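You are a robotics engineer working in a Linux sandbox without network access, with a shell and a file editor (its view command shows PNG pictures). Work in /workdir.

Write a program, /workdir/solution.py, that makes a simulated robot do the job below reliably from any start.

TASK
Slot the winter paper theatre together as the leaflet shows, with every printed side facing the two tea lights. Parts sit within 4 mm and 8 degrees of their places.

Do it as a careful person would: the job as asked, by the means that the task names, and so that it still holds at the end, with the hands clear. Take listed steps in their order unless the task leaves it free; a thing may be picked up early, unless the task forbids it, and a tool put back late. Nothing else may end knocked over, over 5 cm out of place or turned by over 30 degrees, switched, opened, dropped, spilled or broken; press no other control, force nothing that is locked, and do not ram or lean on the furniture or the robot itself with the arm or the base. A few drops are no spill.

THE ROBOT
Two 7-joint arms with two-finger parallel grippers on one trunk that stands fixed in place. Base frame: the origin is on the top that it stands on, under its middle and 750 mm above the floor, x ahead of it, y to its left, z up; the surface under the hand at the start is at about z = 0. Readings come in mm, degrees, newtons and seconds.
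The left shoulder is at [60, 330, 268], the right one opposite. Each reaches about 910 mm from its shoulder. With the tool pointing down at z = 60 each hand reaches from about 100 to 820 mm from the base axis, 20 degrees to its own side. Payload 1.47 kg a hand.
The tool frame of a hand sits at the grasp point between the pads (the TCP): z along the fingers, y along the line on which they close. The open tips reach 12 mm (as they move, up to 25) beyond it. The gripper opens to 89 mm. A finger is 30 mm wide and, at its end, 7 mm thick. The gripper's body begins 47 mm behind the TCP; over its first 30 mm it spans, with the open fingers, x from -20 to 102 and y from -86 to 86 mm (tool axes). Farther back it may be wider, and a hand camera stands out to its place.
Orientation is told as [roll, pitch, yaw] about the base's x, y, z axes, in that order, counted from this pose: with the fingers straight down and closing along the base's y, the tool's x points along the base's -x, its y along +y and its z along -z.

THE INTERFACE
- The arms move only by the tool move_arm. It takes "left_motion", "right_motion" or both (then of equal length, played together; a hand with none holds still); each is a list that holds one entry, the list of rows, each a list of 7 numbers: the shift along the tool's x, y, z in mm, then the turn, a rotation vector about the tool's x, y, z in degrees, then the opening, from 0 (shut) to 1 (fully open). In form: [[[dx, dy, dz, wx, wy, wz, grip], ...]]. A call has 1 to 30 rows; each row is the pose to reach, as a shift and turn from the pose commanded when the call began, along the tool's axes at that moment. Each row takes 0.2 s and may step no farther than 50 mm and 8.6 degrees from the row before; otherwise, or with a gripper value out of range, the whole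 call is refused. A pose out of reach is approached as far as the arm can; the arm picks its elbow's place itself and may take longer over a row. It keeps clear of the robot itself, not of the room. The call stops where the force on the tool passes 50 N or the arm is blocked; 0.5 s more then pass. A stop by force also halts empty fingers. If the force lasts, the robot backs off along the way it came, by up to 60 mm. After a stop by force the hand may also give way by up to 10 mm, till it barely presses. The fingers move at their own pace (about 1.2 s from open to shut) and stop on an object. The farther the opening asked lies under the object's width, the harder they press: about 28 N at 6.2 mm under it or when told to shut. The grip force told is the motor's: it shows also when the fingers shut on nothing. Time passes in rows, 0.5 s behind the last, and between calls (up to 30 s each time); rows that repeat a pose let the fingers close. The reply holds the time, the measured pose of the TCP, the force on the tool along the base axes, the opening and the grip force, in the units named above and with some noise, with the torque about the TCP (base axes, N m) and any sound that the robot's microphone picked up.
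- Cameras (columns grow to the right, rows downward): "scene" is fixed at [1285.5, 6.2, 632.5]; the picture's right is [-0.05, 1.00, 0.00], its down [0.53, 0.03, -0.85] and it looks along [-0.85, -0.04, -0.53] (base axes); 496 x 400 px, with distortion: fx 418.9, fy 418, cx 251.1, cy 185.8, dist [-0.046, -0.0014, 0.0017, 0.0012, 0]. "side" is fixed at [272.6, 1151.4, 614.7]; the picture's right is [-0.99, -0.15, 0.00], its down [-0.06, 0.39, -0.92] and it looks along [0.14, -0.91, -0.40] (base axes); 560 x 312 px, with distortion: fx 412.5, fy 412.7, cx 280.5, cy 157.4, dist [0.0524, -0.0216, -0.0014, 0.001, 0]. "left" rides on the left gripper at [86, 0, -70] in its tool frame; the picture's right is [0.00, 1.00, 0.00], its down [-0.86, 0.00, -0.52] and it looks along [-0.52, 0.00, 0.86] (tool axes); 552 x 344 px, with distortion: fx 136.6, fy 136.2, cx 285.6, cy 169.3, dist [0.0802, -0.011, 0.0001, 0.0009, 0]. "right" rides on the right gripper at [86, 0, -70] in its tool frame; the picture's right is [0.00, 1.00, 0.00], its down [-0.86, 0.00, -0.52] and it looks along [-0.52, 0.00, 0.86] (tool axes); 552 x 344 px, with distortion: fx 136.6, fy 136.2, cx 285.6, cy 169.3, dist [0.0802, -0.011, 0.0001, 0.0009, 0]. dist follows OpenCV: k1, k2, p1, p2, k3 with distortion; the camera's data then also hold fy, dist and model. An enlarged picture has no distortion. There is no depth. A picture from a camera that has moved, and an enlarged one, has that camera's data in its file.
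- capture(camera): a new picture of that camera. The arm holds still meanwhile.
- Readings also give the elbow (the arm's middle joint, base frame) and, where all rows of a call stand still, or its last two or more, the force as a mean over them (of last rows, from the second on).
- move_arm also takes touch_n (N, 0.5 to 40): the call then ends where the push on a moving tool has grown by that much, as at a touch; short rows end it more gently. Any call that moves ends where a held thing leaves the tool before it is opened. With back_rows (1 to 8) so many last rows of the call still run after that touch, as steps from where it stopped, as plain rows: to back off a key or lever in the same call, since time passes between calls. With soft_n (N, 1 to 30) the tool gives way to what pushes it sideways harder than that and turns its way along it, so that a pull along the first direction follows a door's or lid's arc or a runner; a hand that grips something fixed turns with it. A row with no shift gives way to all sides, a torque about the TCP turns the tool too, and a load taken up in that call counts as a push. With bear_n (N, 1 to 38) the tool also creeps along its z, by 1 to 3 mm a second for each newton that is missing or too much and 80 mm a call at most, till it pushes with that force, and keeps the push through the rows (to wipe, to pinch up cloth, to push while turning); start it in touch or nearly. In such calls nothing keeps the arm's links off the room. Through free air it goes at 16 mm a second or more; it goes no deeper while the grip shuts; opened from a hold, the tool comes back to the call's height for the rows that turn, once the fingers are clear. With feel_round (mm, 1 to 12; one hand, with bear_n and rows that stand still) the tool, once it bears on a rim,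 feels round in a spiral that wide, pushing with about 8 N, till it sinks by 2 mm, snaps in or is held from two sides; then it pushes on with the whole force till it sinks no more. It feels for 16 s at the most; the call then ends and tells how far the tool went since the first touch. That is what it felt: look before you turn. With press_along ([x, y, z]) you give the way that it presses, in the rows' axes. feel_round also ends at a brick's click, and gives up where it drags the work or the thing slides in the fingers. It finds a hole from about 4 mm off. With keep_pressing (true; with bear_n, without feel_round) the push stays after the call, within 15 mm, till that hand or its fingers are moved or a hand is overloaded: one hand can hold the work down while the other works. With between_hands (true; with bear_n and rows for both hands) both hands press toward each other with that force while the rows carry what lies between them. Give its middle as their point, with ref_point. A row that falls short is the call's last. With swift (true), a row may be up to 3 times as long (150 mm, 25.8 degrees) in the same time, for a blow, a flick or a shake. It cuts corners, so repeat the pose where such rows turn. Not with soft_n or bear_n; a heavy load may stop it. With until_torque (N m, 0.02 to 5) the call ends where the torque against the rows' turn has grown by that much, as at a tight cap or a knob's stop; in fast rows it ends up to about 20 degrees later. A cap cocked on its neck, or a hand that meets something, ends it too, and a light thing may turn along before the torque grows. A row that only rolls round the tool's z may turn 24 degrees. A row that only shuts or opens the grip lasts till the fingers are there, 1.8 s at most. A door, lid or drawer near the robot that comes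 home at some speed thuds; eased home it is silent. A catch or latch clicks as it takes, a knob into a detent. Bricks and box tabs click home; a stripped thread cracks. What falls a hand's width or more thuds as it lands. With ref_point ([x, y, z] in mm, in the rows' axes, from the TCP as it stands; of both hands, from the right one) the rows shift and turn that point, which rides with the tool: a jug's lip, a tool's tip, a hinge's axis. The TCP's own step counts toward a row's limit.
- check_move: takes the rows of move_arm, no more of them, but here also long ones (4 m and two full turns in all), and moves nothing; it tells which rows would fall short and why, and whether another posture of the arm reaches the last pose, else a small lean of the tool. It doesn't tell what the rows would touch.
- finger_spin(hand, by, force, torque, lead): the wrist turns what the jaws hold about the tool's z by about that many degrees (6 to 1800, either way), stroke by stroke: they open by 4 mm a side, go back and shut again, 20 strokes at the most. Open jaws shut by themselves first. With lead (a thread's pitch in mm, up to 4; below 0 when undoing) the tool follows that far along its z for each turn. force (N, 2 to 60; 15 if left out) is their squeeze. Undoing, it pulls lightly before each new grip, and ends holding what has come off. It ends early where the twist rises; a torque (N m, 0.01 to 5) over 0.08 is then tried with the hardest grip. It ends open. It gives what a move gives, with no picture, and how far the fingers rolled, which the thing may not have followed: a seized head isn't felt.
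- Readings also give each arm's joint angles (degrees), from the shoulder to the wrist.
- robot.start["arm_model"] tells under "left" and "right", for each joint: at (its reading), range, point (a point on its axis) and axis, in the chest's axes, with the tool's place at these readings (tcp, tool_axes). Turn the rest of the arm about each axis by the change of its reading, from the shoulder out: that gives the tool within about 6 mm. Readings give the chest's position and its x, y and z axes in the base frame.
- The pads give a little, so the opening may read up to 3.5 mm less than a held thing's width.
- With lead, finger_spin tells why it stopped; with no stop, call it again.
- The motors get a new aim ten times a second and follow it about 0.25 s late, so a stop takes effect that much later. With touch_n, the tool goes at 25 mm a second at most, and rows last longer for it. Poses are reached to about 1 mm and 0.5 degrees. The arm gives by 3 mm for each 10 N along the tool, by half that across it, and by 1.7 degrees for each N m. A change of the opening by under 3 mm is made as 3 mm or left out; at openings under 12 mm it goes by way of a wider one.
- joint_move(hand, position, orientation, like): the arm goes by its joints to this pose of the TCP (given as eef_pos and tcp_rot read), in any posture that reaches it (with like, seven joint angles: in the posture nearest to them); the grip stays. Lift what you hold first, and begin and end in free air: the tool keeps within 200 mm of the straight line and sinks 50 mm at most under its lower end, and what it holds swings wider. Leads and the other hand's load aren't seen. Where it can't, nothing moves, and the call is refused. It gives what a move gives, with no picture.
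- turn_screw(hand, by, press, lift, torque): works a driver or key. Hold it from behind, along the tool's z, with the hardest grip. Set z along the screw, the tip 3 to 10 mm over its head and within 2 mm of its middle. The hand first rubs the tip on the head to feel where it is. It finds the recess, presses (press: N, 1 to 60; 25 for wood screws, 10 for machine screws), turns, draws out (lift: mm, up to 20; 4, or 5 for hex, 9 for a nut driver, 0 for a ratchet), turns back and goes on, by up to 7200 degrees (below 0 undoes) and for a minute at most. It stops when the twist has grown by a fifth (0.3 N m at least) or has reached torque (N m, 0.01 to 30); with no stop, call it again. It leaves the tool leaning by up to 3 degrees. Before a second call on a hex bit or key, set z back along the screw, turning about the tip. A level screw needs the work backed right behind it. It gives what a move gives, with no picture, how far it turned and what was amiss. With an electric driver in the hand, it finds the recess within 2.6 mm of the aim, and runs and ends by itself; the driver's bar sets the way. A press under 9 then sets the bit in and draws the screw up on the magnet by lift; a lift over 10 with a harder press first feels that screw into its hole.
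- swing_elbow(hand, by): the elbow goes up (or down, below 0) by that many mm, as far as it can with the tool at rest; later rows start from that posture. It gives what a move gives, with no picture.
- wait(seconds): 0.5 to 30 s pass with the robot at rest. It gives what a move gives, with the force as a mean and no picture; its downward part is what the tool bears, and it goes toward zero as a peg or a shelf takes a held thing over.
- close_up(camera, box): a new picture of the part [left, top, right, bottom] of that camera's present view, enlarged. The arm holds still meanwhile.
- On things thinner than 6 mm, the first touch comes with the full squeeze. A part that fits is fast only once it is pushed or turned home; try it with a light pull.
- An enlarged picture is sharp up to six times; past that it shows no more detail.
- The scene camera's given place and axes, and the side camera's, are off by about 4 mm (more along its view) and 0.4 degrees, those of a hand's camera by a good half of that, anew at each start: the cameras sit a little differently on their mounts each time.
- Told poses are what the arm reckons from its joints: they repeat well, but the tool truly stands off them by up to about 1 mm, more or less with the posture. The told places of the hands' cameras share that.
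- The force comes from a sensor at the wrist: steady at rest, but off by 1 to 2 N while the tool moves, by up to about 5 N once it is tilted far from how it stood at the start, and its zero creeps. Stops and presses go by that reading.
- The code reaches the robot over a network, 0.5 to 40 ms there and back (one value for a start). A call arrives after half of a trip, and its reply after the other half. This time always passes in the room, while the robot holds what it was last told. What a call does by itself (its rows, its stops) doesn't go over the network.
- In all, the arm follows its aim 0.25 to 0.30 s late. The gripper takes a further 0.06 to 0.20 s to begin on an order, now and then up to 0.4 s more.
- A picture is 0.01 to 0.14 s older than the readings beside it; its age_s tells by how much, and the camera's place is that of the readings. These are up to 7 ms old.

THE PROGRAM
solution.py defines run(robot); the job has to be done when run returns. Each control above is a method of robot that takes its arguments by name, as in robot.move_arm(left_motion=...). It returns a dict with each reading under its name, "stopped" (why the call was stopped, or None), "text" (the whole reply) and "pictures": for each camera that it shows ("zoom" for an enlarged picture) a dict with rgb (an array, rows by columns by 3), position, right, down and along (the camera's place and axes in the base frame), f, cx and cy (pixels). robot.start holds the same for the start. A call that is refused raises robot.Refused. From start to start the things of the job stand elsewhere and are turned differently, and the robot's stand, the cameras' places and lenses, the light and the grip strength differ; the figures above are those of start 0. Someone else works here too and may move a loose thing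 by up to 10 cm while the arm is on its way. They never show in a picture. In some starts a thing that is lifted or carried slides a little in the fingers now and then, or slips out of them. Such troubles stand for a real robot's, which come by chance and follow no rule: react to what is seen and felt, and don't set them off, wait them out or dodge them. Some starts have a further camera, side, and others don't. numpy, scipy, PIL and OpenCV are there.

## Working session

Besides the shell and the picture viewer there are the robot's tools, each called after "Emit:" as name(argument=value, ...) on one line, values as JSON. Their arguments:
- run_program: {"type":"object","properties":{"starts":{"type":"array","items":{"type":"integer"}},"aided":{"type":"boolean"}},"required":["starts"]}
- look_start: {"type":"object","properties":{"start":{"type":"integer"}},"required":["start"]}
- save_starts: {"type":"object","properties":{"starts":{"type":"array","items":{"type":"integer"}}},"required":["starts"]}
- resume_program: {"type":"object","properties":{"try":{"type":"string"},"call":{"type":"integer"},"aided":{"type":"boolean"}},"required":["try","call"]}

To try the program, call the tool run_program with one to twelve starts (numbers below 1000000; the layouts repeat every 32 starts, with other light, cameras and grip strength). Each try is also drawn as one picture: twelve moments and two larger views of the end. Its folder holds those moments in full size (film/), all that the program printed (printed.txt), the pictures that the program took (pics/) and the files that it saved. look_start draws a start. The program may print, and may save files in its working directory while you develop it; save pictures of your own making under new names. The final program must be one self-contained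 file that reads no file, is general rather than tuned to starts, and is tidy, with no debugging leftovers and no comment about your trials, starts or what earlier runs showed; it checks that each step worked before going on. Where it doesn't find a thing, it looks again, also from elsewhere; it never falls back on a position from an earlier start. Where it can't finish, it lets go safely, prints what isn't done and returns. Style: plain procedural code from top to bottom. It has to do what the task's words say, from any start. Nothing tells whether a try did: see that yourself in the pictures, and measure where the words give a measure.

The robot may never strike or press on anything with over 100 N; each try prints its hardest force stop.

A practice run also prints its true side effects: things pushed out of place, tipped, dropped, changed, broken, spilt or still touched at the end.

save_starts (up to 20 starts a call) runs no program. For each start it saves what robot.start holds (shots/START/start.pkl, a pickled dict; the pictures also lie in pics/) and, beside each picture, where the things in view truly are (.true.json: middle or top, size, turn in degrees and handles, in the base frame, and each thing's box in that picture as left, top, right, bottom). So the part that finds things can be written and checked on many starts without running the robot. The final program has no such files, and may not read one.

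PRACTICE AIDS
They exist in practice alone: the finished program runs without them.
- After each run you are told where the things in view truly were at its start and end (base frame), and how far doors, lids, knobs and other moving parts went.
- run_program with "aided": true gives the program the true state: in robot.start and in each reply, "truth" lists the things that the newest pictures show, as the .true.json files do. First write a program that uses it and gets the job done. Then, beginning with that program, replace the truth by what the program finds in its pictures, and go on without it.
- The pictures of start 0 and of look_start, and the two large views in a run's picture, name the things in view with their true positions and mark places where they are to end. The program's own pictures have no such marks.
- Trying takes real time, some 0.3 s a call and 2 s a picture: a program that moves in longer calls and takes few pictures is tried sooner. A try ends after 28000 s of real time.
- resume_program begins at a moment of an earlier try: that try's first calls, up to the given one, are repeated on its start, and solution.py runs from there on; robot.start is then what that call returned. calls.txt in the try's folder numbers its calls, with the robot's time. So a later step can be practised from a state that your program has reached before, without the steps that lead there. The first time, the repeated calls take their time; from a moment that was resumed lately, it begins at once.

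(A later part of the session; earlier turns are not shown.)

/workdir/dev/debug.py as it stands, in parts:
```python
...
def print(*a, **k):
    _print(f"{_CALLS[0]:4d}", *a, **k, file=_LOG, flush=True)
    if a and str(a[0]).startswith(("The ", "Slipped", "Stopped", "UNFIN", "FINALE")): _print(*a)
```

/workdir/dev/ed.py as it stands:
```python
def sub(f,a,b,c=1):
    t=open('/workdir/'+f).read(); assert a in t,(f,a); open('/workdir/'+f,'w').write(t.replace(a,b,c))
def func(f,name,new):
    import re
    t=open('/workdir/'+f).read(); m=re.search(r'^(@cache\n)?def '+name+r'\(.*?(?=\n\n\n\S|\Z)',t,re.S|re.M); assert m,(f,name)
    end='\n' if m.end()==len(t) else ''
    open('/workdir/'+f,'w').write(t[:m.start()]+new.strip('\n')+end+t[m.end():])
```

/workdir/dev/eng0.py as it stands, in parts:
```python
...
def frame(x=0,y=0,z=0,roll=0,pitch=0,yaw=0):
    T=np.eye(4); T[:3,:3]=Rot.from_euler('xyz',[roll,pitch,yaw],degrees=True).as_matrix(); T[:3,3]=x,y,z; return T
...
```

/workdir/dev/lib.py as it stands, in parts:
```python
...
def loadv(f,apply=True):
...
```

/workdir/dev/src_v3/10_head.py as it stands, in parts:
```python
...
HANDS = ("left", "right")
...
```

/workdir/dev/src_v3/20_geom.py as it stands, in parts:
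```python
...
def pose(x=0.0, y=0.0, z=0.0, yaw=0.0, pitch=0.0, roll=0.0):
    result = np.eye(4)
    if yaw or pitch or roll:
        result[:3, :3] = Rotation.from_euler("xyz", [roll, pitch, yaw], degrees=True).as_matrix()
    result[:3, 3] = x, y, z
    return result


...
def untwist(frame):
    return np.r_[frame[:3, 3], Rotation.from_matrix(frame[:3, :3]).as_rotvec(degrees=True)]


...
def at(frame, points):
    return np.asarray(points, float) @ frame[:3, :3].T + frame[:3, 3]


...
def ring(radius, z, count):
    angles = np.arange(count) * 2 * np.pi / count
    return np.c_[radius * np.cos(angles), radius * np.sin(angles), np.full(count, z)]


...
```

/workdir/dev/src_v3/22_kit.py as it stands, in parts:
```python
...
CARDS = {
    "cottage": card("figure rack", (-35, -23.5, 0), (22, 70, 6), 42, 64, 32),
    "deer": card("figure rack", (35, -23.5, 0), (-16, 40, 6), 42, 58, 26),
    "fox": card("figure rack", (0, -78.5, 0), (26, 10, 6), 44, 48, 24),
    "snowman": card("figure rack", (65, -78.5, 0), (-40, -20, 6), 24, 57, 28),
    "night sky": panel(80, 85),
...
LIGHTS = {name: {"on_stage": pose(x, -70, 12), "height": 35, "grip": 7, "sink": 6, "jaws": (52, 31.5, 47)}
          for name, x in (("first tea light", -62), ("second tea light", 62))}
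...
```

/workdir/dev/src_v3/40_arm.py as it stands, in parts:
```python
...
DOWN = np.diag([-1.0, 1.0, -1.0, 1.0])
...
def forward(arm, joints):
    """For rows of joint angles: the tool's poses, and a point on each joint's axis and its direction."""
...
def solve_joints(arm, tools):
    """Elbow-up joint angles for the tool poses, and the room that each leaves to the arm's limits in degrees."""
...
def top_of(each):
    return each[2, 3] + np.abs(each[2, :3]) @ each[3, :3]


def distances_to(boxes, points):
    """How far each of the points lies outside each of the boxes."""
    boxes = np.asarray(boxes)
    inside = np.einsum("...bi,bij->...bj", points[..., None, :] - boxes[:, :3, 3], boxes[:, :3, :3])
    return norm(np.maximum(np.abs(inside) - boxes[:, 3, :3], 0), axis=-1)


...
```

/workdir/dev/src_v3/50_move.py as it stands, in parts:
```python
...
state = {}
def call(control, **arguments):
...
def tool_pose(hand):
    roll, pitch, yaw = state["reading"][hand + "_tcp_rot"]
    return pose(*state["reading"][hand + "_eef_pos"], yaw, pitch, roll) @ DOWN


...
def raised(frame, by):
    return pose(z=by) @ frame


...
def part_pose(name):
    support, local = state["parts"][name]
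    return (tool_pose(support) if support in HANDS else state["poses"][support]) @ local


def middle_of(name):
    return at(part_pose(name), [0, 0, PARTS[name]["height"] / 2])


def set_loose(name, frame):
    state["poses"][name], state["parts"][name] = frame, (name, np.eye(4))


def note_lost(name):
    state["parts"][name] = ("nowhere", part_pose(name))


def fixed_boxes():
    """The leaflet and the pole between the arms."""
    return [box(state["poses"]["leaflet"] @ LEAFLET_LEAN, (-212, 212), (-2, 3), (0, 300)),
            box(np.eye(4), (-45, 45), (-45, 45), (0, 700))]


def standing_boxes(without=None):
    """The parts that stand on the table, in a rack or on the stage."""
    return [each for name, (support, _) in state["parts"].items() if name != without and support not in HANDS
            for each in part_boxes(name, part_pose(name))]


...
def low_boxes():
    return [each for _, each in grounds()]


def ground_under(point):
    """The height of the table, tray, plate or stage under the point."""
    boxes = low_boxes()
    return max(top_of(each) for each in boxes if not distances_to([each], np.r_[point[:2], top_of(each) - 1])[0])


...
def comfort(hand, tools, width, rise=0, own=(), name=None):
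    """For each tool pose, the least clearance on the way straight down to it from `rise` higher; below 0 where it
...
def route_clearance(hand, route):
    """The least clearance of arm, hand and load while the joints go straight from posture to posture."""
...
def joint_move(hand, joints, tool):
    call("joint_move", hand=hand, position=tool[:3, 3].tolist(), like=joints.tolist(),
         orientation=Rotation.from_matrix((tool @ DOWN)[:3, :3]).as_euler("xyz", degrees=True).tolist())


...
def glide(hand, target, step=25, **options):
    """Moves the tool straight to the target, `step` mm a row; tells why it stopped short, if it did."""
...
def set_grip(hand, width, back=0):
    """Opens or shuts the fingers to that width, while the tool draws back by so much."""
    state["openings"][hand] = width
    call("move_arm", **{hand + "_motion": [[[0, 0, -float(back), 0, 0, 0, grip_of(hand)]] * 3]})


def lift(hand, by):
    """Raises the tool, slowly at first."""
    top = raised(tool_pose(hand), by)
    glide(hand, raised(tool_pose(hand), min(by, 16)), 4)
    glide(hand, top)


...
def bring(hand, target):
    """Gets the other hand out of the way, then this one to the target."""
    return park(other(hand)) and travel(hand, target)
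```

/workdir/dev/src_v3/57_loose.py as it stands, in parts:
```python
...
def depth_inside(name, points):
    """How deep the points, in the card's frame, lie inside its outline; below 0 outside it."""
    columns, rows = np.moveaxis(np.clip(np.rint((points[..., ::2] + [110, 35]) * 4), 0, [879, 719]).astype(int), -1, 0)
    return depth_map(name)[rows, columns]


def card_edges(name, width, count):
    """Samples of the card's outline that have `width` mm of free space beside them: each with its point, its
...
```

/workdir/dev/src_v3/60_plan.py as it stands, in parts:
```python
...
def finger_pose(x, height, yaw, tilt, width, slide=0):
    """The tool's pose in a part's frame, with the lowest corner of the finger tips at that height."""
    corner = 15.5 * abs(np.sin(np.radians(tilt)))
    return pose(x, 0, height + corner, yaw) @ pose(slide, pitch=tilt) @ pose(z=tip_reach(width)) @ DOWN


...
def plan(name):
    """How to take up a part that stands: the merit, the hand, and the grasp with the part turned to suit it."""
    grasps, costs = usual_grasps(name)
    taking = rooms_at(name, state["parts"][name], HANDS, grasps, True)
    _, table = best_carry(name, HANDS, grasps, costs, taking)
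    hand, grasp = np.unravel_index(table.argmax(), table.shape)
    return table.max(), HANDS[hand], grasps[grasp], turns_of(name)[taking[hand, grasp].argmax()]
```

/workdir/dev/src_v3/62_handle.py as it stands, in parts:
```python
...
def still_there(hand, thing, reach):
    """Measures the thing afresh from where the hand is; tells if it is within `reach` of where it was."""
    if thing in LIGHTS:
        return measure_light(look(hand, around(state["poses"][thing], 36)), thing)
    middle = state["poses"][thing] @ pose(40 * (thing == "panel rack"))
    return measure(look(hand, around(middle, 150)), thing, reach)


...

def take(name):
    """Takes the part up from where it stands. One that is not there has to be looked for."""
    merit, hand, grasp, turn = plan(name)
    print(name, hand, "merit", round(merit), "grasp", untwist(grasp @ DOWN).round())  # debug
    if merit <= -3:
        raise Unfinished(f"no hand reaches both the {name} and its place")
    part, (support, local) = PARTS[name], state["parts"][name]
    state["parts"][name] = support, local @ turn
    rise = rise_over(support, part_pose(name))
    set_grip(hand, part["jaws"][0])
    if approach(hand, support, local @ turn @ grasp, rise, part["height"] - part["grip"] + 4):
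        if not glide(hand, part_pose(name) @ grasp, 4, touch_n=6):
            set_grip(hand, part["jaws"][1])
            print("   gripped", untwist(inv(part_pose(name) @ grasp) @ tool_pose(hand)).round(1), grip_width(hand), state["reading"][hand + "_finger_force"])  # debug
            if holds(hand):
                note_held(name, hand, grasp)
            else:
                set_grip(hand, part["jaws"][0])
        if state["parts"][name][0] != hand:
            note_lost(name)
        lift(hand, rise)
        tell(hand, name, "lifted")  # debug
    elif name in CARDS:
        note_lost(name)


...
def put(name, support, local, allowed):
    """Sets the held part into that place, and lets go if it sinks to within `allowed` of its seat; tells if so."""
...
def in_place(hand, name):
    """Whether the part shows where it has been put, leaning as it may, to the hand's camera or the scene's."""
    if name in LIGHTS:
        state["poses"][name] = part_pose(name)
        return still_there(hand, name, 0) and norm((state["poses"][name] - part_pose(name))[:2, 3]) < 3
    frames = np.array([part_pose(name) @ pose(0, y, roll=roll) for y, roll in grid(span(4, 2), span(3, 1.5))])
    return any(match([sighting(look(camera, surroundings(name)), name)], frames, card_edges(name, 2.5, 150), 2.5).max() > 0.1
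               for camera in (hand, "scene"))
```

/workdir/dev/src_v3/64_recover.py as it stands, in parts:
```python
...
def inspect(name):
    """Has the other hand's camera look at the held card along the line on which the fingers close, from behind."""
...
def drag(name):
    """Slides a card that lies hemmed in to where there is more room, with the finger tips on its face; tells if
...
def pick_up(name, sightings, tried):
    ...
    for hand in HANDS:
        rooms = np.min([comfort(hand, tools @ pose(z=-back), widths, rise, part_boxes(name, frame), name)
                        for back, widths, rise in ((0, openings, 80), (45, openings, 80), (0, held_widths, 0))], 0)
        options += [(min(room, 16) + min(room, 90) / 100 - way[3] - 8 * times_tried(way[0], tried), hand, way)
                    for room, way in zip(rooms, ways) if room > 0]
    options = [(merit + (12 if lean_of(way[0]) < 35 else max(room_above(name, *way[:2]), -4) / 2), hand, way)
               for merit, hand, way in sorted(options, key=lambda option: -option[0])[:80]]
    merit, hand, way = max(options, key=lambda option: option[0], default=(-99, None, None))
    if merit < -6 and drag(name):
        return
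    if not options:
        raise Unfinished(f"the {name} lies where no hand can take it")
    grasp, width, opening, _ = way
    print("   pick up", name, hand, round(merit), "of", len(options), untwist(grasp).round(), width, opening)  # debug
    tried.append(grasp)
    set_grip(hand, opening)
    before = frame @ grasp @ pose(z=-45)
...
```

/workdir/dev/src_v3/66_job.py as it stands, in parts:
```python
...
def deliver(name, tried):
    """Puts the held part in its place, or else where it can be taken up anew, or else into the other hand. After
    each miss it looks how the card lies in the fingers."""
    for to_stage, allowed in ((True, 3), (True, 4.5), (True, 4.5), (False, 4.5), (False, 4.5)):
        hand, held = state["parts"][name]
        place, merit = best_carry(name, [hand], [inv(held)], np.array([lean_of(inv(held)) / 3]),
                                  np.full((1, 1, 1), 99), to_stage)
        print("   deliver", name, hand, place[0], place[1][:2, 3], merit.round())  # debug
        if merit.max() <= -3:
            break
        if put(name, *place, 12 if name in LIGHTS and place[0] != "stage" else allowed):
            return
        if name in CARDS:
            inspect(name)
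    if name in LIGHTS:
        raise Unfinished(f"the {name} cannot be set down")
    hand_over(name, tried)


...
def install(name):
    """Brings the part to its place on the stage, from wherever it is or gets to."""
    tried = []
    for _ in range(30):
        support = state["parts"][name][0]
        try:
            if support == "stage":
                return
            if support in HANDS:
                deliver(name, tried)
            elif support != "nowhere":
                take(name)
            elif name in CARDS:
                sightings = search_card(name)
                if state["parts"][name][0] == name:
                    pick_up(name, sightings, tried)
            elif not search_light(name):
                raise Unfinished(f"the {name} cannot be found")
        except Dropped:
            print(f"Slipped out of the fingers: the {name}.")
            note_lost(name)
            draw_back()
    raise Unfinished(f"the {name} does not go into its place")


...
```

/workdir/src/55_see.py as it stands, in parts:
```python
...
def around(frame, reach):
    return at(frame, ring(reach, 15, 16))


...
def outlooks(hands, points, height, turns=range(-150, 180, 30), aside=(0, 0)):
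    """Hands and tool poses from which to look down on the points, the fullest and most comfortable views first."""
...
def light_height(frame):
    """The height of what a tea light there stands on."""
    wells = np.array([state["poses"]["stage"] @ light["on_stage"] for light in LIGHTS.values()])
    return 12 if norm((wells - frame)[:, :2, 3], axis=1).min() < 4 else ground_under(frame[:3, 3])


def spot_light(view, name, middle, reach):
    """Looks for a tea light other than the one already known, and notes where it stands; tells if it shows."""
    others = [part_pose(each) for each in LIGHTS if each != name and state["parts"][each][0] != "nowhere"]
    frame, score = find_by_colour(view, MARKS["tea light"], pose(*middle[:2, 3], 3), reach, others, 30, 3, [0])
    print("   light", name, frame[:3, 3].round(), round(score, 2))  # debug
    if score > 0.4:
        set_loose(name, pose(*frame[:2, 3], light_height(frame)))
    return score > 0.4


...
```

```bash
cd /workdir && python dev/lg.py 030_start2 030_start4 030_start5 030_start6 | cut -c1-900; ls runs/030_start1/s0*.jpg | head -30; python - <<'E'
import cv2,numpy as np
a=[cv2.imread('/workdir/runs/030_start1/'+f) for f in ('s0417_found_second_comb.jpg','s0594_found_second_comb.jpg','s0255_found_forest.jpg')]
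cv2.imwrite('/workdir/v/a.png',np.vstack([a[0][:330],a[1][:330],a[2]]))
E
```

```text
##### 030_start2
309 == first comb | first comb right merit 28 | deliver right stage [-64 25] [[29]] | [near [-0.3 -0.7 0.2] yaw 0 tilt 0 ] | sw 7.4 | sw -0.4 | low -0.5
##### 030_start4
137 == fox | fox right merit 28 | deliver right stage [26 10] [[29]] | [near [0.3 -0.6 -6.2] yaw 0 tilt 2 ] | sw 6.8 | sw 6.6 | low 6.6 | stuck | 169 held [-1.8 0 -9.9 0 2.8 0 ] [0.67 0.28] | deliver right stage [26 10] [[28]] | [near [1.8 -0.1 -1.2] yaw 0 tilt 1 ] | low 1.1
210 == night sky | night sky right merit 29 | deliver right stage [0 85] [[29]] | [near [-0.5 0 -7.1] yaw 0 tilt 1 ] | sw 7.7 | sw 7.4 | low 7.4 | stuck | 243 held [-0.3 0 -5.8 0 -0.5 0 ] [0.89 0.85] | deliver right stage [0 85] [[28]] | [near [0.6 -0.5 -1.2] yaw 0 tilt 1 ] | low 1.6
361 == first comb | first comb right merit 29 | deliver right stage [-64 25] [[29]] | [near [0 -0.2 -0.4] yaw 0 tilt 0 ] | sw 0.6 | low 0.6
467 == sleigh | sleigh left merit 27 | deliver left stage [0 -70] [[19]] | [near [0 0.6 -1.2] yaw 1 tilt 0 ] | sw 0.9 | low 0.9
525 == second tea light | second tea light right merit 28 | deliver right stage [62 -70] [[22]] | [near [-0.2 1.7 -0.8] yaw 122 tilt 0 ] | sw 4.4 | sw 3.1 | low 3.1 | stuck | deliver right stage [62 -70] [[22]] | [near [-0.1 1.6 -0.9] yaw 121 tilt 7 ] | sw 3.8 | sw 2.6 | low 2.6 | 573 NOT IN PLACE second tea light | light second tea light [498 -124 3] 0.52 | second tea light left merit 28 | deliver left stage [62 -70] [[22]] | [near [0.3 1.3 0.3] yaw 119 tilt 0 ] | sw 0.3 | low 0.3 | The theatre is put together.
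##### 030_start5
83 == cottage | cottage right merit 29 | deliver right stage [22 70] [[29]] | [near [-0.2 0 -0.3] yaw 0 tilt 0 ] | sw -0.0 | low -0.0
140 == fox | fox right merit 29 | deliver right stage [26 10] [[28]] | [near [1.1 0.5 -4.9] yaw 0 tilt 2 ] | sw 5.3 | sw 5.0 | low 5.0 | stuck | 172 held [0.1 0 -3.9 0 0.7 0 ] [0.62 0.24] | deliver right stage [26 10] [[28]] | [near [0.8 0.5 -1 ] yaw 0 tilt 0 ] | low 0.9
239 == hill | hill right merit 29 | deliver right stage [0 55] [[29]] | [near [0.6 -0.1 -5.2] yaw 0 tilt 0 ] | sw 5.3 | sw 5.0 | low 5.0 | stuck | 271 held [0.4 0 -4 0 0 0 ] [0.87 0.66] | deliver right stage [0 55] [[29]] | [near [0.6 -0.3 -1.2] yaw 0 tilt 0 ] | low 1.5
363 == first comb | first comb right merit 28 | deliver right stage [-64 25] [[29]] | [near [-0.1 -0.2 -2.6] yaw 0 tilt 0 ] | sw 10.3 | sw 2.3 | low 2.4
451 == star crest | star crest right merit 28 | deliver right stage [0 -35] [[29]] | 464 Slipped out of the fingers: the star crest. | 482 found star crest [476 60 15 -3 -3 103] 0.5 4 | 482 pick up star crest right 29 of 80 [0 0 37 0 180 0] 3 16 | close [0.7 0.6 -0.4 1.8 -0.4 -0.1] 0.56 | shut 2.7 | 494 Slipped out of the fingers: the star crest. | 512 found star crest [480 60 14 -2 -2 104] 0.49 4 | 512 pick up star crest right 27 of 80 [-15 0 37 0 180 0] 3 16 | close [-0.4 -0.3 0.2 1 -0.3 0 ] 0.54 | shut 3.1 | 530 held [0.9 0 -3.3 0 2 0 ] [0.82 0.82] | deliver right stage [0 -35] [[28]] | [near [0.2 -0.4 -1.4] yaw 0 tilt 0 ] | low 1.3
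545 == sleigh | sleigh right merit 27 | deliver right stage [0 -70] [[19]] | [near [0 -0.2 0.2] yaw 1 tilt 1 ] | sw -0.2 | low -0.2
##### 030_start6
189 == night sky | night sky right merit 28 | deliver right stage [0 85] [[28]] | [near [0.2 0.5 -4.3] yaw 0 tilt 0 ] | sw 4.1 | sw 4.0 | low 4.0 | stuck | 236 held [1.1 0 -2.2 0 -0.6 0 ] [0.89 0.89] | deliver right stage [0 85] [[28]] | [near [0.2 0.1 -1 ] yaw 0 tilt 1 ] | low 2.0
257 == hill | hill right merit 29 | deliver right stage [0 55] [[28]] | [near [0.7 0.1 -16 ] yaw 0 tilt 0 ] | sw 16.0 | sw 16.2 | low 16.2 | stuck | 289 held [1.4 0 -13.9 0 -0.4 0 ] [0.87 0.66] | deliver right stage [0 55] [[28]] | [near [-0.6 -0.5 -2.3] yaw 0 tilt 0 ] | low 2.3
306 == forest | forest right merit 29 | deliver right stage [0 25] [[28]] | [near [0.1 -0.3 -8.9] yaw 0 tilt 0 ] | sw 9.0 | sw 8.9 | low 8.9 | stuck | 340 held [1 0 -6.8 0 -0.4 0 ] [0.88 0.77] | deliver right stage [0 25] [[29]] | [near [-0.6 -0.3 -2 ] yaw 0 tilt 0 ] | low 2.1
383 == curtain | curtain right merit 29 | deliver right stage [0 -35] [[29]] | [near [1 -0.2 -0.8] yaw 0 tilt 0 ] | sw 0.4 | low 0.4
410 == first comb | first comb right merit 29 | 416 measure panel rack [-0.83 0.06 -0.27 0.13] z -0.79 0.46 318 318 | deliver right stage [-64 25] [[29]] | [near [-0.9 0.1 1.6] yaw 0 tilt 0 ] | sw 7.1 | sw 6.9 | sw 6.4 | sw 7.0 | sw 6.6 | sw -0.9 | low -0.9
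498 == star crest | star crest left merit 28 | 509 Slipped out of the fingers: the star crest. | 523 found star crest [459 184 11 0 0 -90] 0.34 4 | 523 pick up star crest left 28 of 80 [0 0 37 180 0 0] 3 16 | close [0.3 -0.4 0 -2.3 0.1 0 ] 0.55 | shut 3.1 | 542 held [-0.9 0 -4.5 0 -0.3 0 ] [0.7 0.88] | deliver left stage [0 -35] [[28]] | [near [-1 1.5 -0.7] yaw 0 tilt 0 ] | low 2.4
614 == second tea light | second tea light left merit 28 | deliver left stage [62 -70] [[22]] | [near [-0.4 0.7 -3.7] yaw 116 tilt 0 ] | sw 3.3 | sw 2.8 | low 2.8 | The theatre is put together.
runs/030_start1/s0255_found_forest.jpg
runs/030_start1/s0368_held_first_comb.jpg
runs/030_start1/s0417_found_second_comb.jpg
runs/030_start1/s0443_found_second_comb.jpg
runs/030_start1/s0467_found_second_comb.jpg
runs/030_start1/s0492_found_second_comb.jpg
runs/030_start1/s0517_found_second_comb.jpg
runs/030_start1/s0542_found_second_comb.jpg
runs/030_start1/s0568_found_second_comb.jpg
runs/030_start1/s0594_found_second_comb.jpg
runs/030_start1/s0599_close_second_comb.jpg
runs/030_start1/s0623_found_second_comb.jpg
runs/030_start1/s0653_found_second_comb.jpg
runs/030_start1/s0679_found_second_comb.jpg
runs/030_start1/s0709_found_second_comb.jpg
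runs/030_start1/s0735_found_second_comb.jpg
runs/030_start1/s0761_found_second_comb.jpg
runs/030_start1/s0787_found_second_comb.jpg
runs/030_start1/s0813_found_second_comb.jpg
runs/030_start1/s0839_found_second_comb.jpg
runs/030_start1/s0865_found_second_comb.jpg
runs/030_start1/s0891_found_second_comb.jpg
```

View /workdir/v/a.png

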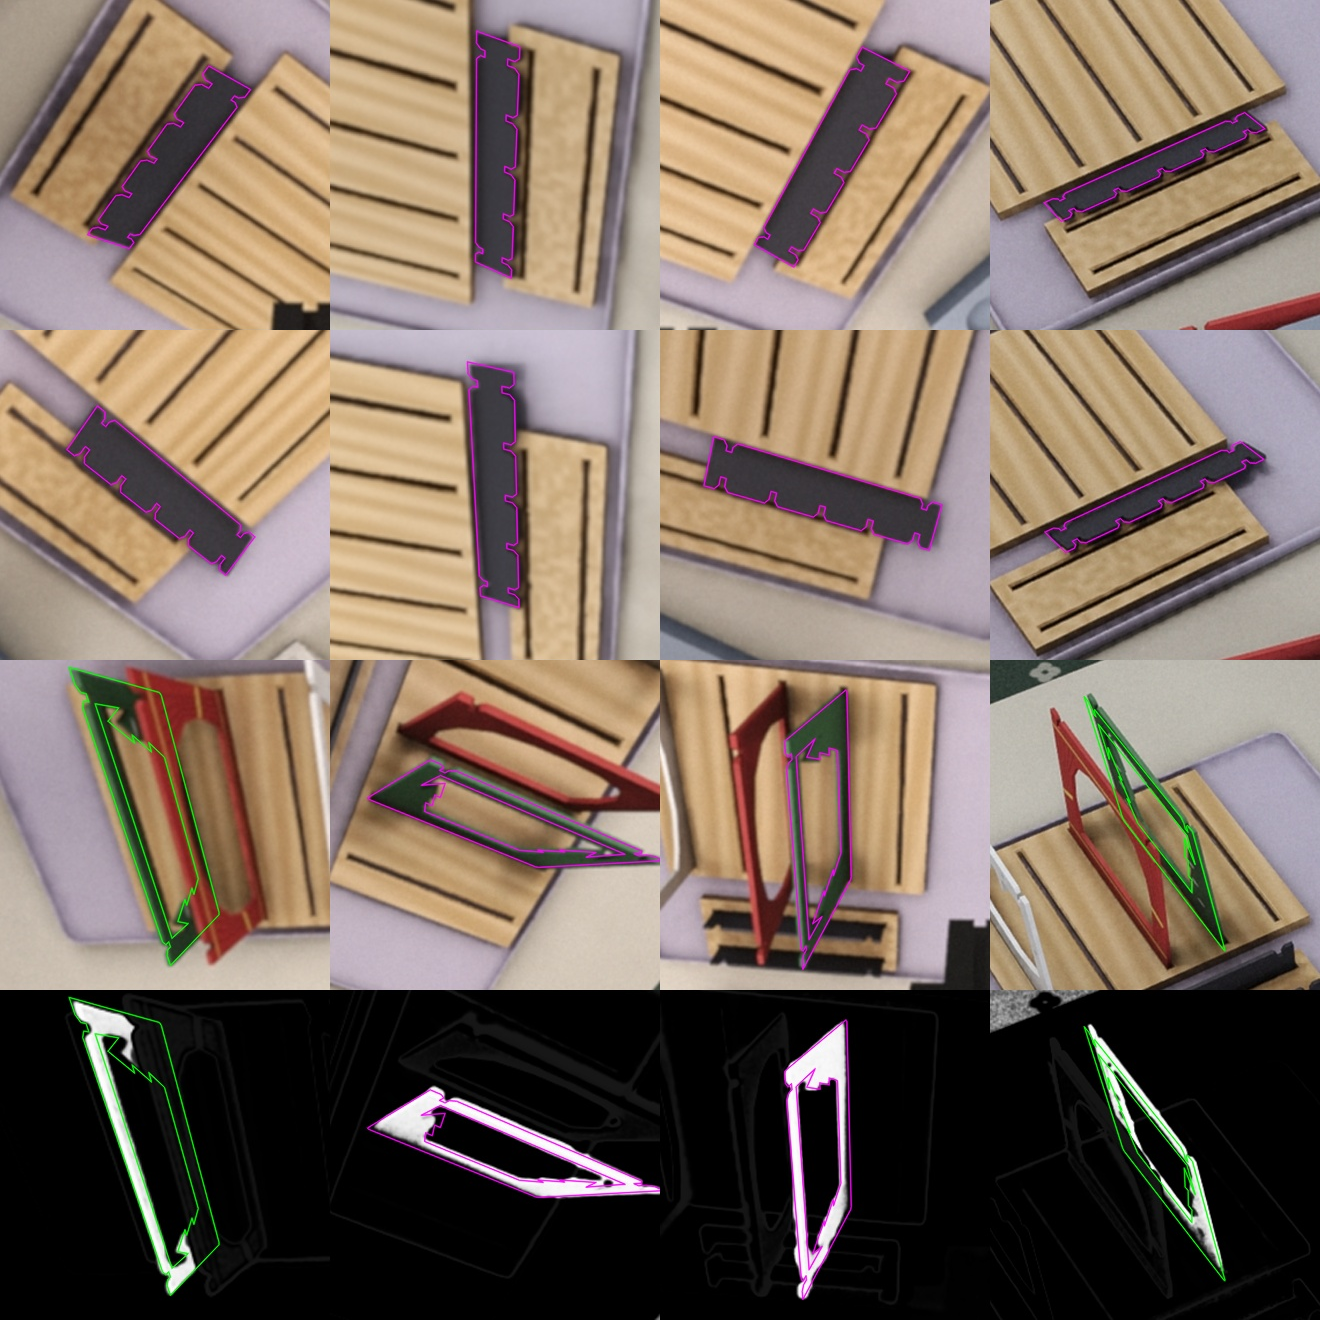

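```bash
cd /workdir && sed -n '418,432p' runs/030_start1/calls.txt | cut -c1-260; ls runs/030_start1 | grep -v '^[sv]0\|^fit\|^v1\|^s1\|^state'; grep -A9 "^ 58[5-9]\|^ 6[01]" runs/030_start9/log.txt | grep -v "^--" | awk '!s[$0]++' | cut -c1-140 | head -30; awk '$1>=540 && $1<=600' runs/030_start4/log.txt | grep -v "measure stage" | cut -c1-140
```

```text
418 742.1 s wait
419 742.1 s close_up
420 750.9 s joint_move
421 752.2 s wait
422 754.2 s move_arm
423 758.4 s move_arm
424 761.0 s move_arm
425 765.5 s move_arm
426 767.0 s move_arm
427 768.6 s move_arm
428 771.3 s joint_move
429 772.6 s wait
430 772.7 s close_up
431 776.5 s joint_move
432 777.9 s wait
calls.txt
film
film.png
log.txt
pics
printed.txt
solution.py
 585 == first tea light call 585 t 1051.9
 585 first tea light right merit 14 grasp [ -0. -11.  36.  22. -22.  88.]
 589    measure first tea light [-2.41  0.48 -0.06] 0.87 48
 591    measure first tea light [-0.06 -0.17  0.01] 0.75 48
 594    gripped [-0.7 -0.5 -0.6  0.  -0.3 -0.4] 35.1 11.8
 597    [ lifted [ 0.1  1.3 -0.3] yaw -5 tilt 0 ] w 35.1 call 597
 597    deliver first tea light right stage [-62. -70.] [[19.]]
 600    measure stage [-0.   -0.43 -0.32 -0.02] z 0.04 0.96 161 161
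 603    measure stage [0.44 0.77 0.3  0.01] z 0.35 0.87 160 160
 605    [ near [-0.   0.  -0.2] yaw -5 tilt 0 ] w 35.1 call 605
 607    bore 3.8
 608    swayed -0.1
 608    lowered [-1.4 -0.1  0.9  0.3 -0.4 -0.1] short -0.1 [-0.9, 0.4, 3.6]
 610    [ placed [-0.1  2.1  0.2] yaw -5 tilt 0 ] w 45.5 call 610
 613    measure first tea light [-2.3   2.34 -0.32] 0.83 48
 613    NOT IN PLACE first tea light
 616    light first tea light [ 586. -275.    3.] 0.67
 616 first tea light right merit 28 grasp [ -0. -12.  35.  16. -16.  89.]
 620 UNFINISHED the way to the first tea light is not clear
 620 == second tea light call 620 t 1115.6
 620 second tea light right merit 27 grasp [ -0. -12.  35.  16. -16.  89.]
 624    measure second tea light [-0.22 -0.49  0.03] 0.84 48
 626    measure second tea light [ 0.03 -0.04  0.02] 0.83 48
 629    gripped [ 0.3  0.1  0.4  0.   0.  -0. ] 35.1 13.1
 632    [ lifted [-0.3 -1.7  0.2] yaw 8 tilt 0 ] w 35.1 call 632
 632    deliver second tea light right stage [ 62. -70.] [[20.]]
 635    measure stage [1.54 3.8  0.04 0.24] z 0.39 0.95 130 130
 541    [ lifted [ 0.1  2.1 -1.3] yaw 122 tilt 0 ] w 35.2 call 541
 541    deliver second tea light right stage [ 62. -70.] [[22.]]
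 549    [ near [-0.2  1.7 -0.8] yaw 122 tilt 0 ] w 35.2 call 549
 551    bore 5.7
 552    swayed 4.4
 553    swayed 3.1
 553    lowered [-1.9 -0.8 -2.5  0.1 -0.1 -0. ] short 3.1 [-0.9, -0.9, 3.6]
 554    [ stuck [-0.1  1.9 -0.9] yaw 121 tilt 7 ] w 35.2 call 554
 556    deliver second tea light right stage [ 62. -70.] [[22.]]
 564    [ near [-0.1  1.6 -0.9] yaw 121 tilt 7 ] w 35.2 call 564
 566    bore 4.0
 567    swayed 3.8
 568    swayed 2.6
 568    lowered [-0.7 -1.3 -2.5  0.1  0.   0.2] short 2.6 [-1.2, -0.6, 3.7]
 570    [ placed [1.1 3.1 0.2] yaw 120 tilt 0 ] w 45.6 call 570
 573    measure second tea light [-1.34 -3.01 -0.27] 0.8 48
 573    NOT IN PLACE second tea light
 576    light second tea light [ 498. -124.    3.] 0.52
 576 second tea light left merit 28 grasp [ -0. -12.  35.  16. -16.  89.]
 583    measure second tea light [-0.82 -0.72  0.05] 0.83 48
 585    measure second tea light [ 0.32  0.63 -0.01] 0.8 48
 588    gripped [ 0.3  0.4 -0.1 -0.   0.  -0.1] 35.2 12.5
 591    [ lifted [0.4 1.2 0. ] yaw 119 tilt 0 ] w 35.2 call 591
 591    deliver second tea light left stage [ 62. -70.] [[22.]]
 599    [ near [0.3 1.3 0.3] yaw 119 tilt 0 ] w 35.2 call 599
```

```bash
cd /workdir && python - <<'E'
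import cv2,numpy as np,glob
fs=['030_start9/fit0613.jpg','030_start4/fit0573.jpg']+[f[5:] for f in sorted(glob.glob('runs/030_start4/fit058*.jpg'))[:1]]+[f[5:] for f in sorted(glob.glob('runs/030_start6/fit064*.jpg'))[-1:]]
print(fs)
a=[cv2.imread('/workdir/runs/'+f) for f in fs]
cv2.imwrite('/workdir/v/a.png',np.vstack([np.hstack(a[:2]),np.hstack(a[2:])]))
E
```

```text
['030_start9/fit0613.jpg', '030_start4/fit0573.jpg', '030_start4/fit0583.jpg', '030_start6/fit0644.jpg']
```

View /workdir/v/a.png

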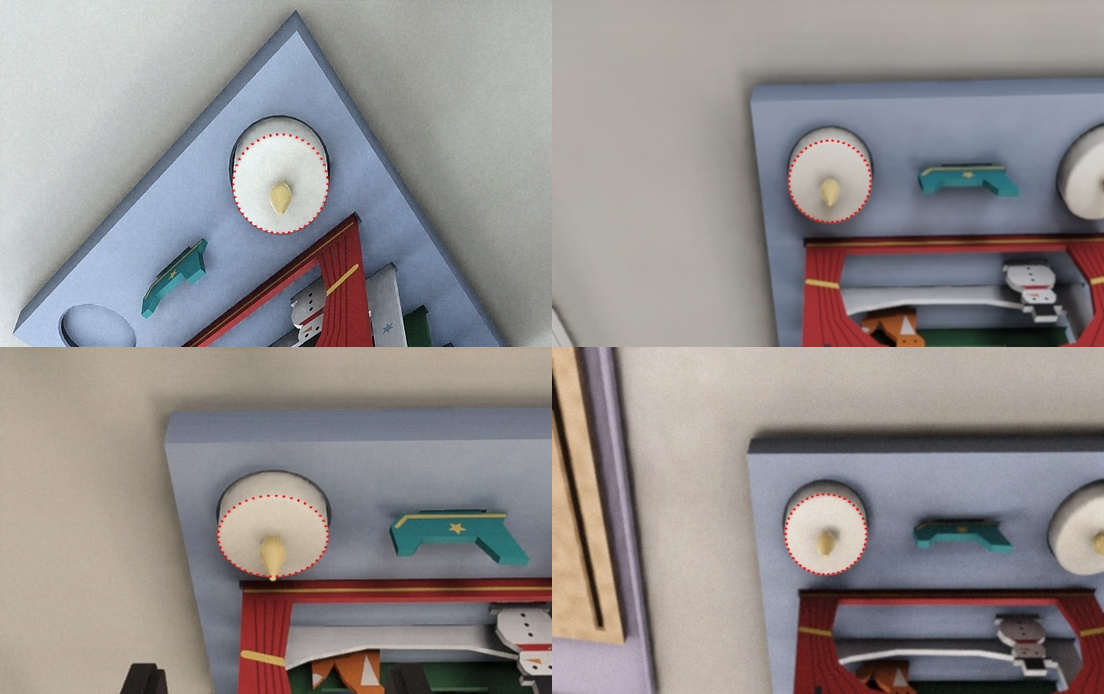

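```bash
cd /workdir && awk '$1>=594 && $1<=606' runs/030_start1/log.txt | cut -c1-160; awk '$1>=417 && $1<=430' runs/030_start1/log.txt | cut -c1-160; python - <<'E'
import cv2,numpy as np,glob
a=[cv2.imread('/workdir/runs/030_start1/'+f)[:330] for f in ('s0599_close_second_comb.jpg','s0623_found_second_comb.jpg','s0891_found_second_comb.jpg')]
cv2.imwrite('/workdir/v/a.png',np.vstack([np.hstack([a[0],a[1][:,:990]]),a[2]]))
E
cat dev/inject.py
```

```text
 594    found second comb [ 503. -240.   17.   -0.  145. -106.] 0.71 4
 594    pick up second comb right 18 of 10 [ 60. -23.  15.   0. 127. 127.] 30 40
 599    close [ 0.3 -0.3 -0.1 -0.4 -0.2  0. ] 0.72
 601    reached [-0.  -0.4 -9.6 -0.1  0.1 -0.1]
 417    found second comb [ 564. -246.   19.   -1. -148.  101.] 0.79 4
 417    drag second comb [-92.  25.   0.] 8.0 right 0 -8.0
 417    drag second comb [-70.   0.   0.] 8.0 right 18 71.0

_deliver = deliver; _DONE = set(); _SHARE = 0.6
def deliver(name, tried):
    rng = np.random.default_rng(int(abs(state["poses"]["leaflet"][0, 3] * 7)) + len(name) * 31 + ord(name[0]) * 7 + ord(name[1]))
    if name not in _DONE and rng.random() < _SHARE:
        _DONE.add(name); hand, held = state["parts"][name]; u = rng.random()
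        if u < 0.55:
            glide(hand, pose(*part_pose(name)[:3, 1] * rng.choice([-1, 1]) * rng.uniform(2, 5)) @ raised(tool_pose(hand), -rng.uniform(0.1, 0.6) * (part_pose(name)[2, 3] - 13)), touch_n=5); kind = "rack"
        else:
            goal = state["poses"]["stage"] @ PARTS[name]["on_stage"] @ inv(held); t = rng.uniform(0.2, 0.7); now = tool_pose(hand)
            bring(hand, pose(*((goal - now)[:2, 3] * t), max(0, 190 - part_pose(name)[2, 3]) * (name not in list(CARDS)[:4])) @ now @ pose(yaw=rng.uniform(-30, 30))); kind = "way"
        print("INJECT", name, kind); w = state["openings"][hand]
        set_grip(hand, grip_width(hand) + 14); set_grip(hand, w); call("wait", seconds=0.5)
    _deliver(name, tried)
```

View /workdir/v/a.png

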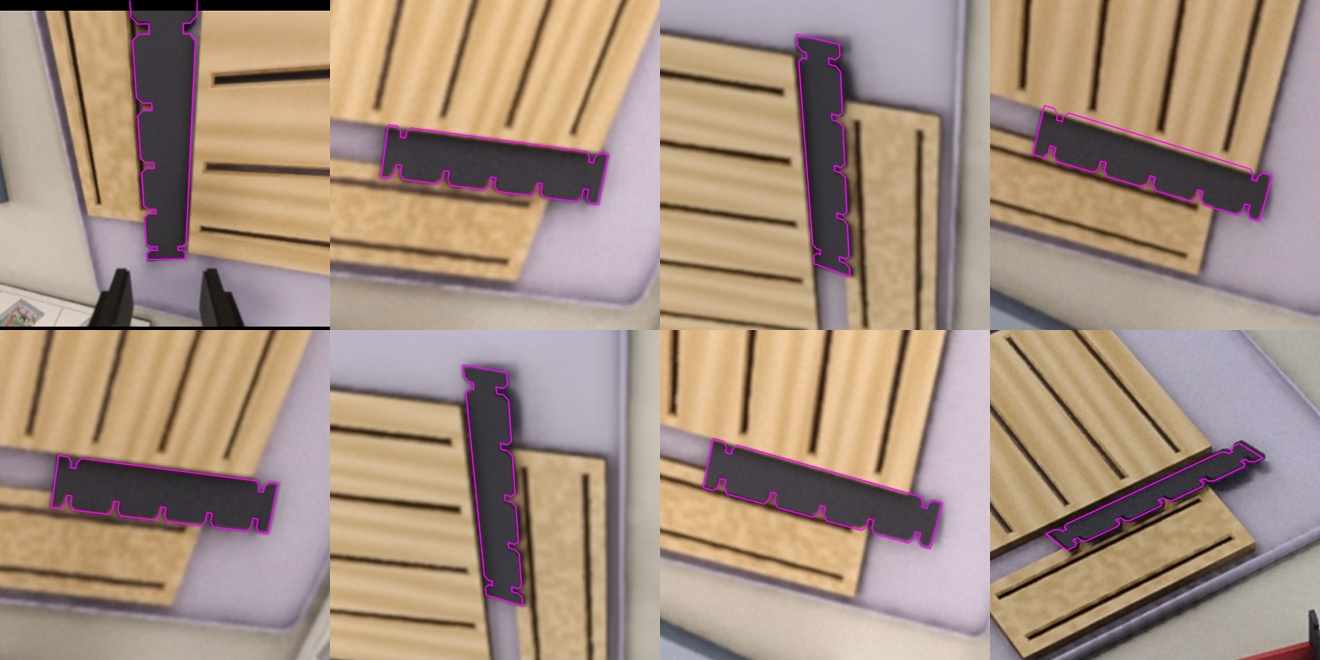

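```bash
cd /workdir && cat > /tmp/e.py <<'E'
exec(open('/workdir/dev/ed.py').read())
func('src/64_recover.py','drag','''def ways_out(name, rim, floor):
    """The shifts over the floor that give a card with that rim the most room."""
    middle = middle_of(name)
    walls = [each for each in standing_boxes(name) + low_boxes() + fixed_boxes() if top_of(each) > floor + 1]
    ways = np.concatenate([ring(length, 0, 36) for length in (20, 35, 50, 70, 95)])
    paths = ways[:, None, None] * np.linspace(0, 1, 9)[:, None, None]
    gaps = distances_to(walls, rim * [1, 1, 0] + [0, 0, floor + 1.5] + paths)
    touching = (gaps.min(3) < 0.5).sum(2)
    rooms = np.minimum((gaps[:, -1] - [40 * (top_of(each) > floor + 55) for each in walls]).min(2), 24)
    scores = rooms.min(1) + rooms.mean(1) - norm(ways, axis=1) / 10 - (norm(middle + ways, axis=1) - norm(middle)) / 12
    free = (touching.max(1) <= touching[:, 0]) & [ground_under(middle + way) == floor for way in ways]
    return ways[free][np.argsort(-scores[free])[:8]]


def shoving_poses(name, way, floor):
    """Where the shut finger tips can start to slide a card that way: behind its edge, or on its face. Each as the
    tool's pose, whether it pushes the edge, and a cost."""
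    inner = card_edges(name, 8, 80)[2]
    spot = inner[(np.minimum(depth_inside(name, inner), 8) - norm(inner - inner.mean(0), axis=1) / 20).argmax()]
    options = [(pose(*at(part_pose(name), spot), yaw) @ finger_pose(0, 1.5, 0, tilt, 0), False, 20 + abs(tilt) / 3)
               for yaw in range(0, 360, 30) for tilt in (0, -15, 15)]
    track = pose(*at(part_pose(name), inner.mean(0))[:2], floor, np.degrees(np.arctan2(way[1], way[0])))
    rim = at(inv(track) @ part_pose(name), card_edges(name, 1, 300)[0])
    for yaw, length, width in ((90, 11, 19), (270, 11, 19), (0, 19, 11), (180, 19, 11)):
        for aside in (0, -3, 3):
            start = track @ pose(rim[np.abs(rim[:, 1] - aside) < width, 0].min(initial=0) - length, aside)
            if ground_under(start[:3, 3]) == floor:
                options.append((start @ finger_pose(0, 1.5, yaw, 0, 0), True, length / 2 + abs(aside) - 5))
    return options


def shove(name):
    """Slides a card that lies hemmed in to where there is more room; tells if there is such a place."""
    rim = at(part_pose(name), card_edges(name, 1, 80)[0])
    floor, options = ground_under(rim[rim[:, 2].argmin()]), []
    for rank, way in enumerate(ways_out(name, rim, floor)):
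        starts = shoving_poses(name, way, floor)
        tools = np.array([tool for tool, _, _ in starts])
        for hand in HANDS:
            rooms = np.min([comfort(hand, pose(*way * share) @ tools, 0, rise, name=name)
                            for share, rise in ((0, 80), (0.5, 0), (1, 80))], 0)
            options += [(min(room, 20) - cost - 2 * rank, hand, way, tool, pushes)
                        for room, (tool, pushes, cost) in zip(rooms, starts) if room > 0]
    if not options:
        return False
    merit, hand, way, tool, pushes = max(options, key=lambda option: option[0])
    print("   shove", name, way.round(), hand, pushes, round(merit), len(options))  # debug
    set_grip(hand, 0)
    if bring(hand, raised(tool, 90)):
        if not glide(hand, raised(tool, 7), 5, touch_n=4):
            glide(hand, raised(tool, -5), 0.8, touch_n=2)
            print("   touched", (tool_pose(hand) - tool)[2, 3].round(1))  # debug
            if pushes:
                glide(hand, raised(tool_pose(hand), 1.5))
                glide(hand, pose(*way * (1 + 4 / norm(way))) @ tool_pose(hand), 4, touch_n=4)
            else:
                glide(hand, pose(*way) @ tool_pose(hand), 4, bear_n=3, press_along=(-tool_pose(hand)[2, :3]).tolist())
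            print("   shoved", (tool_pose(hand) - tool)[:3, 3].round(1))  # debug
        lift(hand, 90)
    note_lost(name)
    return True
''')
sub('src/64_recover.py','if merit < -6 and drag(name):','if merit < -6 and shove(name):')
sub('src/62_handle.py','''    if name in LIGHTS:
        state["poses"][name] = part_pose(name)
        return still_there''','''    still_there(hand, state["parts"][name][0], 6)
    if name in LIGHTS:
        state["poses"][name] = part_pose(name)
        return still_there''')
sub('src/55_see.py','''        set_loose(name, pose(*frame[:2, 3], light_height(frame)))
    return score > 0.4''','''        set_loose(name, pose(*frame[:2, 3], light_height(frame)))
    return score > 0.4''')
sub('src/66_job.py','''        if put(name, *place, 12 if name in LIGHTS and place[0] != "stage" else allowed):
''','''        if put(name, *place, allowed if name in CARDS else 3 if place[0] == "stage" else 12):
''')
sub('src/66_job.py','''    tried = []
    for _ in range(30):''','''    tried, sightings = [], None
    for _ in range(30):''')
sub('src/66_job.py','''                take(name)
''','''                take(name)
                if sightings and state["parts"][name][0] in HANDS:
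                    inspect(name)
''')
E
python /tmp/e.py; cat dev/mkres.py; grep -n "==" runs/030_start2/log.txt | cut -c1-60 | tr '\n' ';'
```

```text
"""usage: mkres.py run_dir view_pkl_or_state extra.py -> solution.py resuming with that state"""
import sys,pickle,base64,glob,subprocess
run,src,extra=sys.argv[1:4]
S=pickle.load(open(sorted(glob.glob(f'runs/{run}/state_*.pkl'))[0],'rb'))
d=pickle.load(open(glob.glob(f'runs/{run}/{src}*')[0],'rb')); S.update(d.get('state',d) if 'view' in d else d)
pickle.dump(S,open('/workdir/dev/resume_state.pkl','wb'))
import zlib
b=base64.b64encode(zlib.compress(pickle.dumps(S))).decode()
t=''.join(open(f).read() for f in sorted(glob.glob('src/*.py')))+open('dev/debug.py').read()
t+=f'\nimport base64 as _b,zlib as _z\ndef restore(robot):\n    state.update(_pk.loads(_z.decompress(_b.b64decode("{b}"))),robot=robot); call("wait",seconds=0.5)\n'+open(extra).read()
open('solution.py','w').write(t); print(len(t))
45:  77 == cottage call 77 t 116.4;57: 102 == deer call 102 t 156.1;69: 127 == fox call 127 t 192.3;82: 153 == snowman call 153 t 231.7;94: 178 == night sky call 178 t 267.6;106: 207 == hill call 207 t 312.6;118: 233 == forest call 233 t 353.2;130: 258 == icicles call 258 t 394.6;142: 283 == curtain call 283 t 435.9;155: 309 == first comb call 309 t 480.4;170: 342 == second comb call 342 t 539.1;182: 369 == moon crest call 369 t 575.5;194: 398 == star crest call 398 t 616.8;206: 423 == sleigh call 423 t 651.0;219: 454 == first tea light call 454 t 702.0;233: 485 == second tea light call 485 t 753.0;
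```

```bash
cd /workdir && cat > /tmp/e.py <<'E'
exec(open('/workdir/dev/ed.py').read())
func('src/50_move.py','travel','''def routes_to(hand, target):
    """Yields the routes of postures to the target that keep clear: the direct ones first, then the higher ones, and
    last those that pass closer to things than is wished."""
    arm, start = state["arms"][hand], np.array(state["reading"][hand + "_joint angles"], float)
    (goal, *above), (_, *rooms) = solve_joints(arm, [raised(target, height) for height in (0, 60, 120)])
    wanted = min(20, route_clearance(hand, [start, start]) - 3, route_clearance(hand, [goal, goal]) - 3)
    routes, close = [[start, goal]] if abs(goal[0] - start[0]) < 50 else [], []
    for over in np.outer((0, 8, 16, 28, 42), (0, -1, 0, 0, 0, 1, 0)):
        routes += [[start, (start + goal) / 2 + over, goal],
                   [start, start + over, (start + goal) / 2 + over, goal + over, goal]]
        routes += [[start, start + over, (start + high) / 2 + over, high, goal]
                   for high, room in zip(above, rooms) if room > 2 and abs(high[6] - goal[6]) < 90]
    for route in routes:
        clearance = route_clearance(hand, route)
        if clearance >= wanted:
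            yield route
        elif clearance > 4:
            close.append((clearance, route))
    yield from (route for _, route in sorted(close, key=lambda option: -option[0]))


def travel(hand, target):
    """Takes the hand through free air to the target; tells if it got there."""
    for _ in range(3):
        for route in routes_to(hand, target):
            try:
                for joints in route[1:-1]:
                    joint_move(hand, joints, forward(state["arms"][hand], joints[None])[0][0])
                joint_move(hand, route[-1], target)
            except state["robot"].Refused as refusal:
                print("   refused", refusal)  # debug
                if np.abs(state["reading"][hand + "_joint angles"] - route[0]).max() < 2:
                    continue
            break
        call("wait", seconds=0.8)
        if norm(untwist(inv(tool_pose(hand)) @ target)) < 6:
            return True
    return False
''')
E
python /tmp/e.py; cat > dev/r1.py <<'E'
exec(open('/workdir/dev/lib.py').read())
d,v=loadv('runs/030_start9/v0613_l_first_tea_light.pkl')
n='first tea light'; set_loose(n,pose(586,-275,12))
merit,hand,grasp,turn=plan(n); print(merit,hand)
T=raised(part_pose(n)@turn@grasp,70)
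state['reading']=dict(state['reading']); a=state['arms'][hand]
P=pose(330,-540,390,180)@DOWN; state['reading'][hand+'_joint angles']=solve_joints(a,[P])[0][0]
print(route_clearance(hand,[solve_joints(a,[T])[0][0]]*2))
for r in islice(routes_to(hand,T),4): print(len(r),route_clearance(hand,r))
E
python dev/r1.py; grep -c refused runs/030_start*/log.txt; sed -n '617,623p' runs/030_start9/calls.txt
```

```text
28.3862343005189 right
17.25008141318545
2 16.345503051209064
3 16.433996766144617
5 16.433996766144617
5 16.225925205989466
runs/030_start1/log.txt:0
runs/030_start2/log.txt:0
runs/030_start4/log.txt:0
runs/030_start5/log.txt:0
runs/030_start6/log.txt:10
runs/030_start9/log.txt:0
617 1107.2 s close_up
618 1109.6 s move_arm
619 1111.6 s wait
620 1113.6 s wait
621 1115.6 s wait
622 1117.6 s move_arm
623 1121.1 s joint_move
```

```bash
cd /workdir && grep -B2 -A2 refused runs/030_start6/log.txt | cut -c1-230 | head -24; cat >> dev/r1.py <<'E'
for h,P in outlooks([hand],around(pose(586,-275),260),360)[:3]:
    state['reading'][hand+'_joint angles']=solve_joints(a,[P])[0][0]
    print(P[:3,3].round(),[(len(r),round(route_clearance(hand,r))) for r in islice(routes_to(hand,T),3)])
E
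python dev/r1.py | tail -3
```

```text
 216    [ stuck [ 0.5  0.1 -3.9] yaw 0 tilt 1 ] w 2.9 call 216
 219    meet 0 [520. 250. 200.   0. -25.  20.] 57
 220    refused it found no way there; nothing moved
 222    refused it found no way there; nothing moved
 224    refused it found no way there; nothing moved
 225    refused it found no way there; nothing moved
 227    refused it found no way there; nothing moved
 228    refused it found no way there; nothing moved
 236    held [ 1.1  0.  -2.2  0.  -0.6 -0. ] [0.89 0.89]
 236    deliver night sky right stage [ 0. 85.] [[28.]]
 240    refused it found no way there; nothing moved
 242    refused it found no way there; nothing moved
 246    measure stage [-0.21  0.58 -0.12 -0.21] z -0.27 0.96 253 638
 248    measure stage [ 0.11 -0.28 -0.19  0.05] z -0.46 0.92 231 552
--
 330    [ stuck [ 0.2 -0.7 -8.7] yaw 0 tilt 0 ] w 2.9 call 330
 333    meet 0 [520. 250. 200.   0. -25.  20.] 57
 334    refused it found no way there; nothing moved
 340    held [ 1.   0.  -6.8 -0.  -0.4 -0. ] [0.88 0.77]
 340    deliver forest right stage [ 0. 25.] [[29.]]
 343    refused it found no way there; nothing moved
 347    measure stage [-0.02 -0.03  0.23  0.05] z -0.05 0.94 186 413
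 349    measure stage [ 0.74 -0.09 -0.22 -0.  ] z -0.27 0.96 166 363
[ 626. -246.  360.] [(5, 16), (5, 14), (5, 16)]
[ 615. -315.  360.] [(2, 17), (3, 17), (5, 17)]
[ 546. -304.  360.] [(2, 17), (3, 17), (5, 17)]
```

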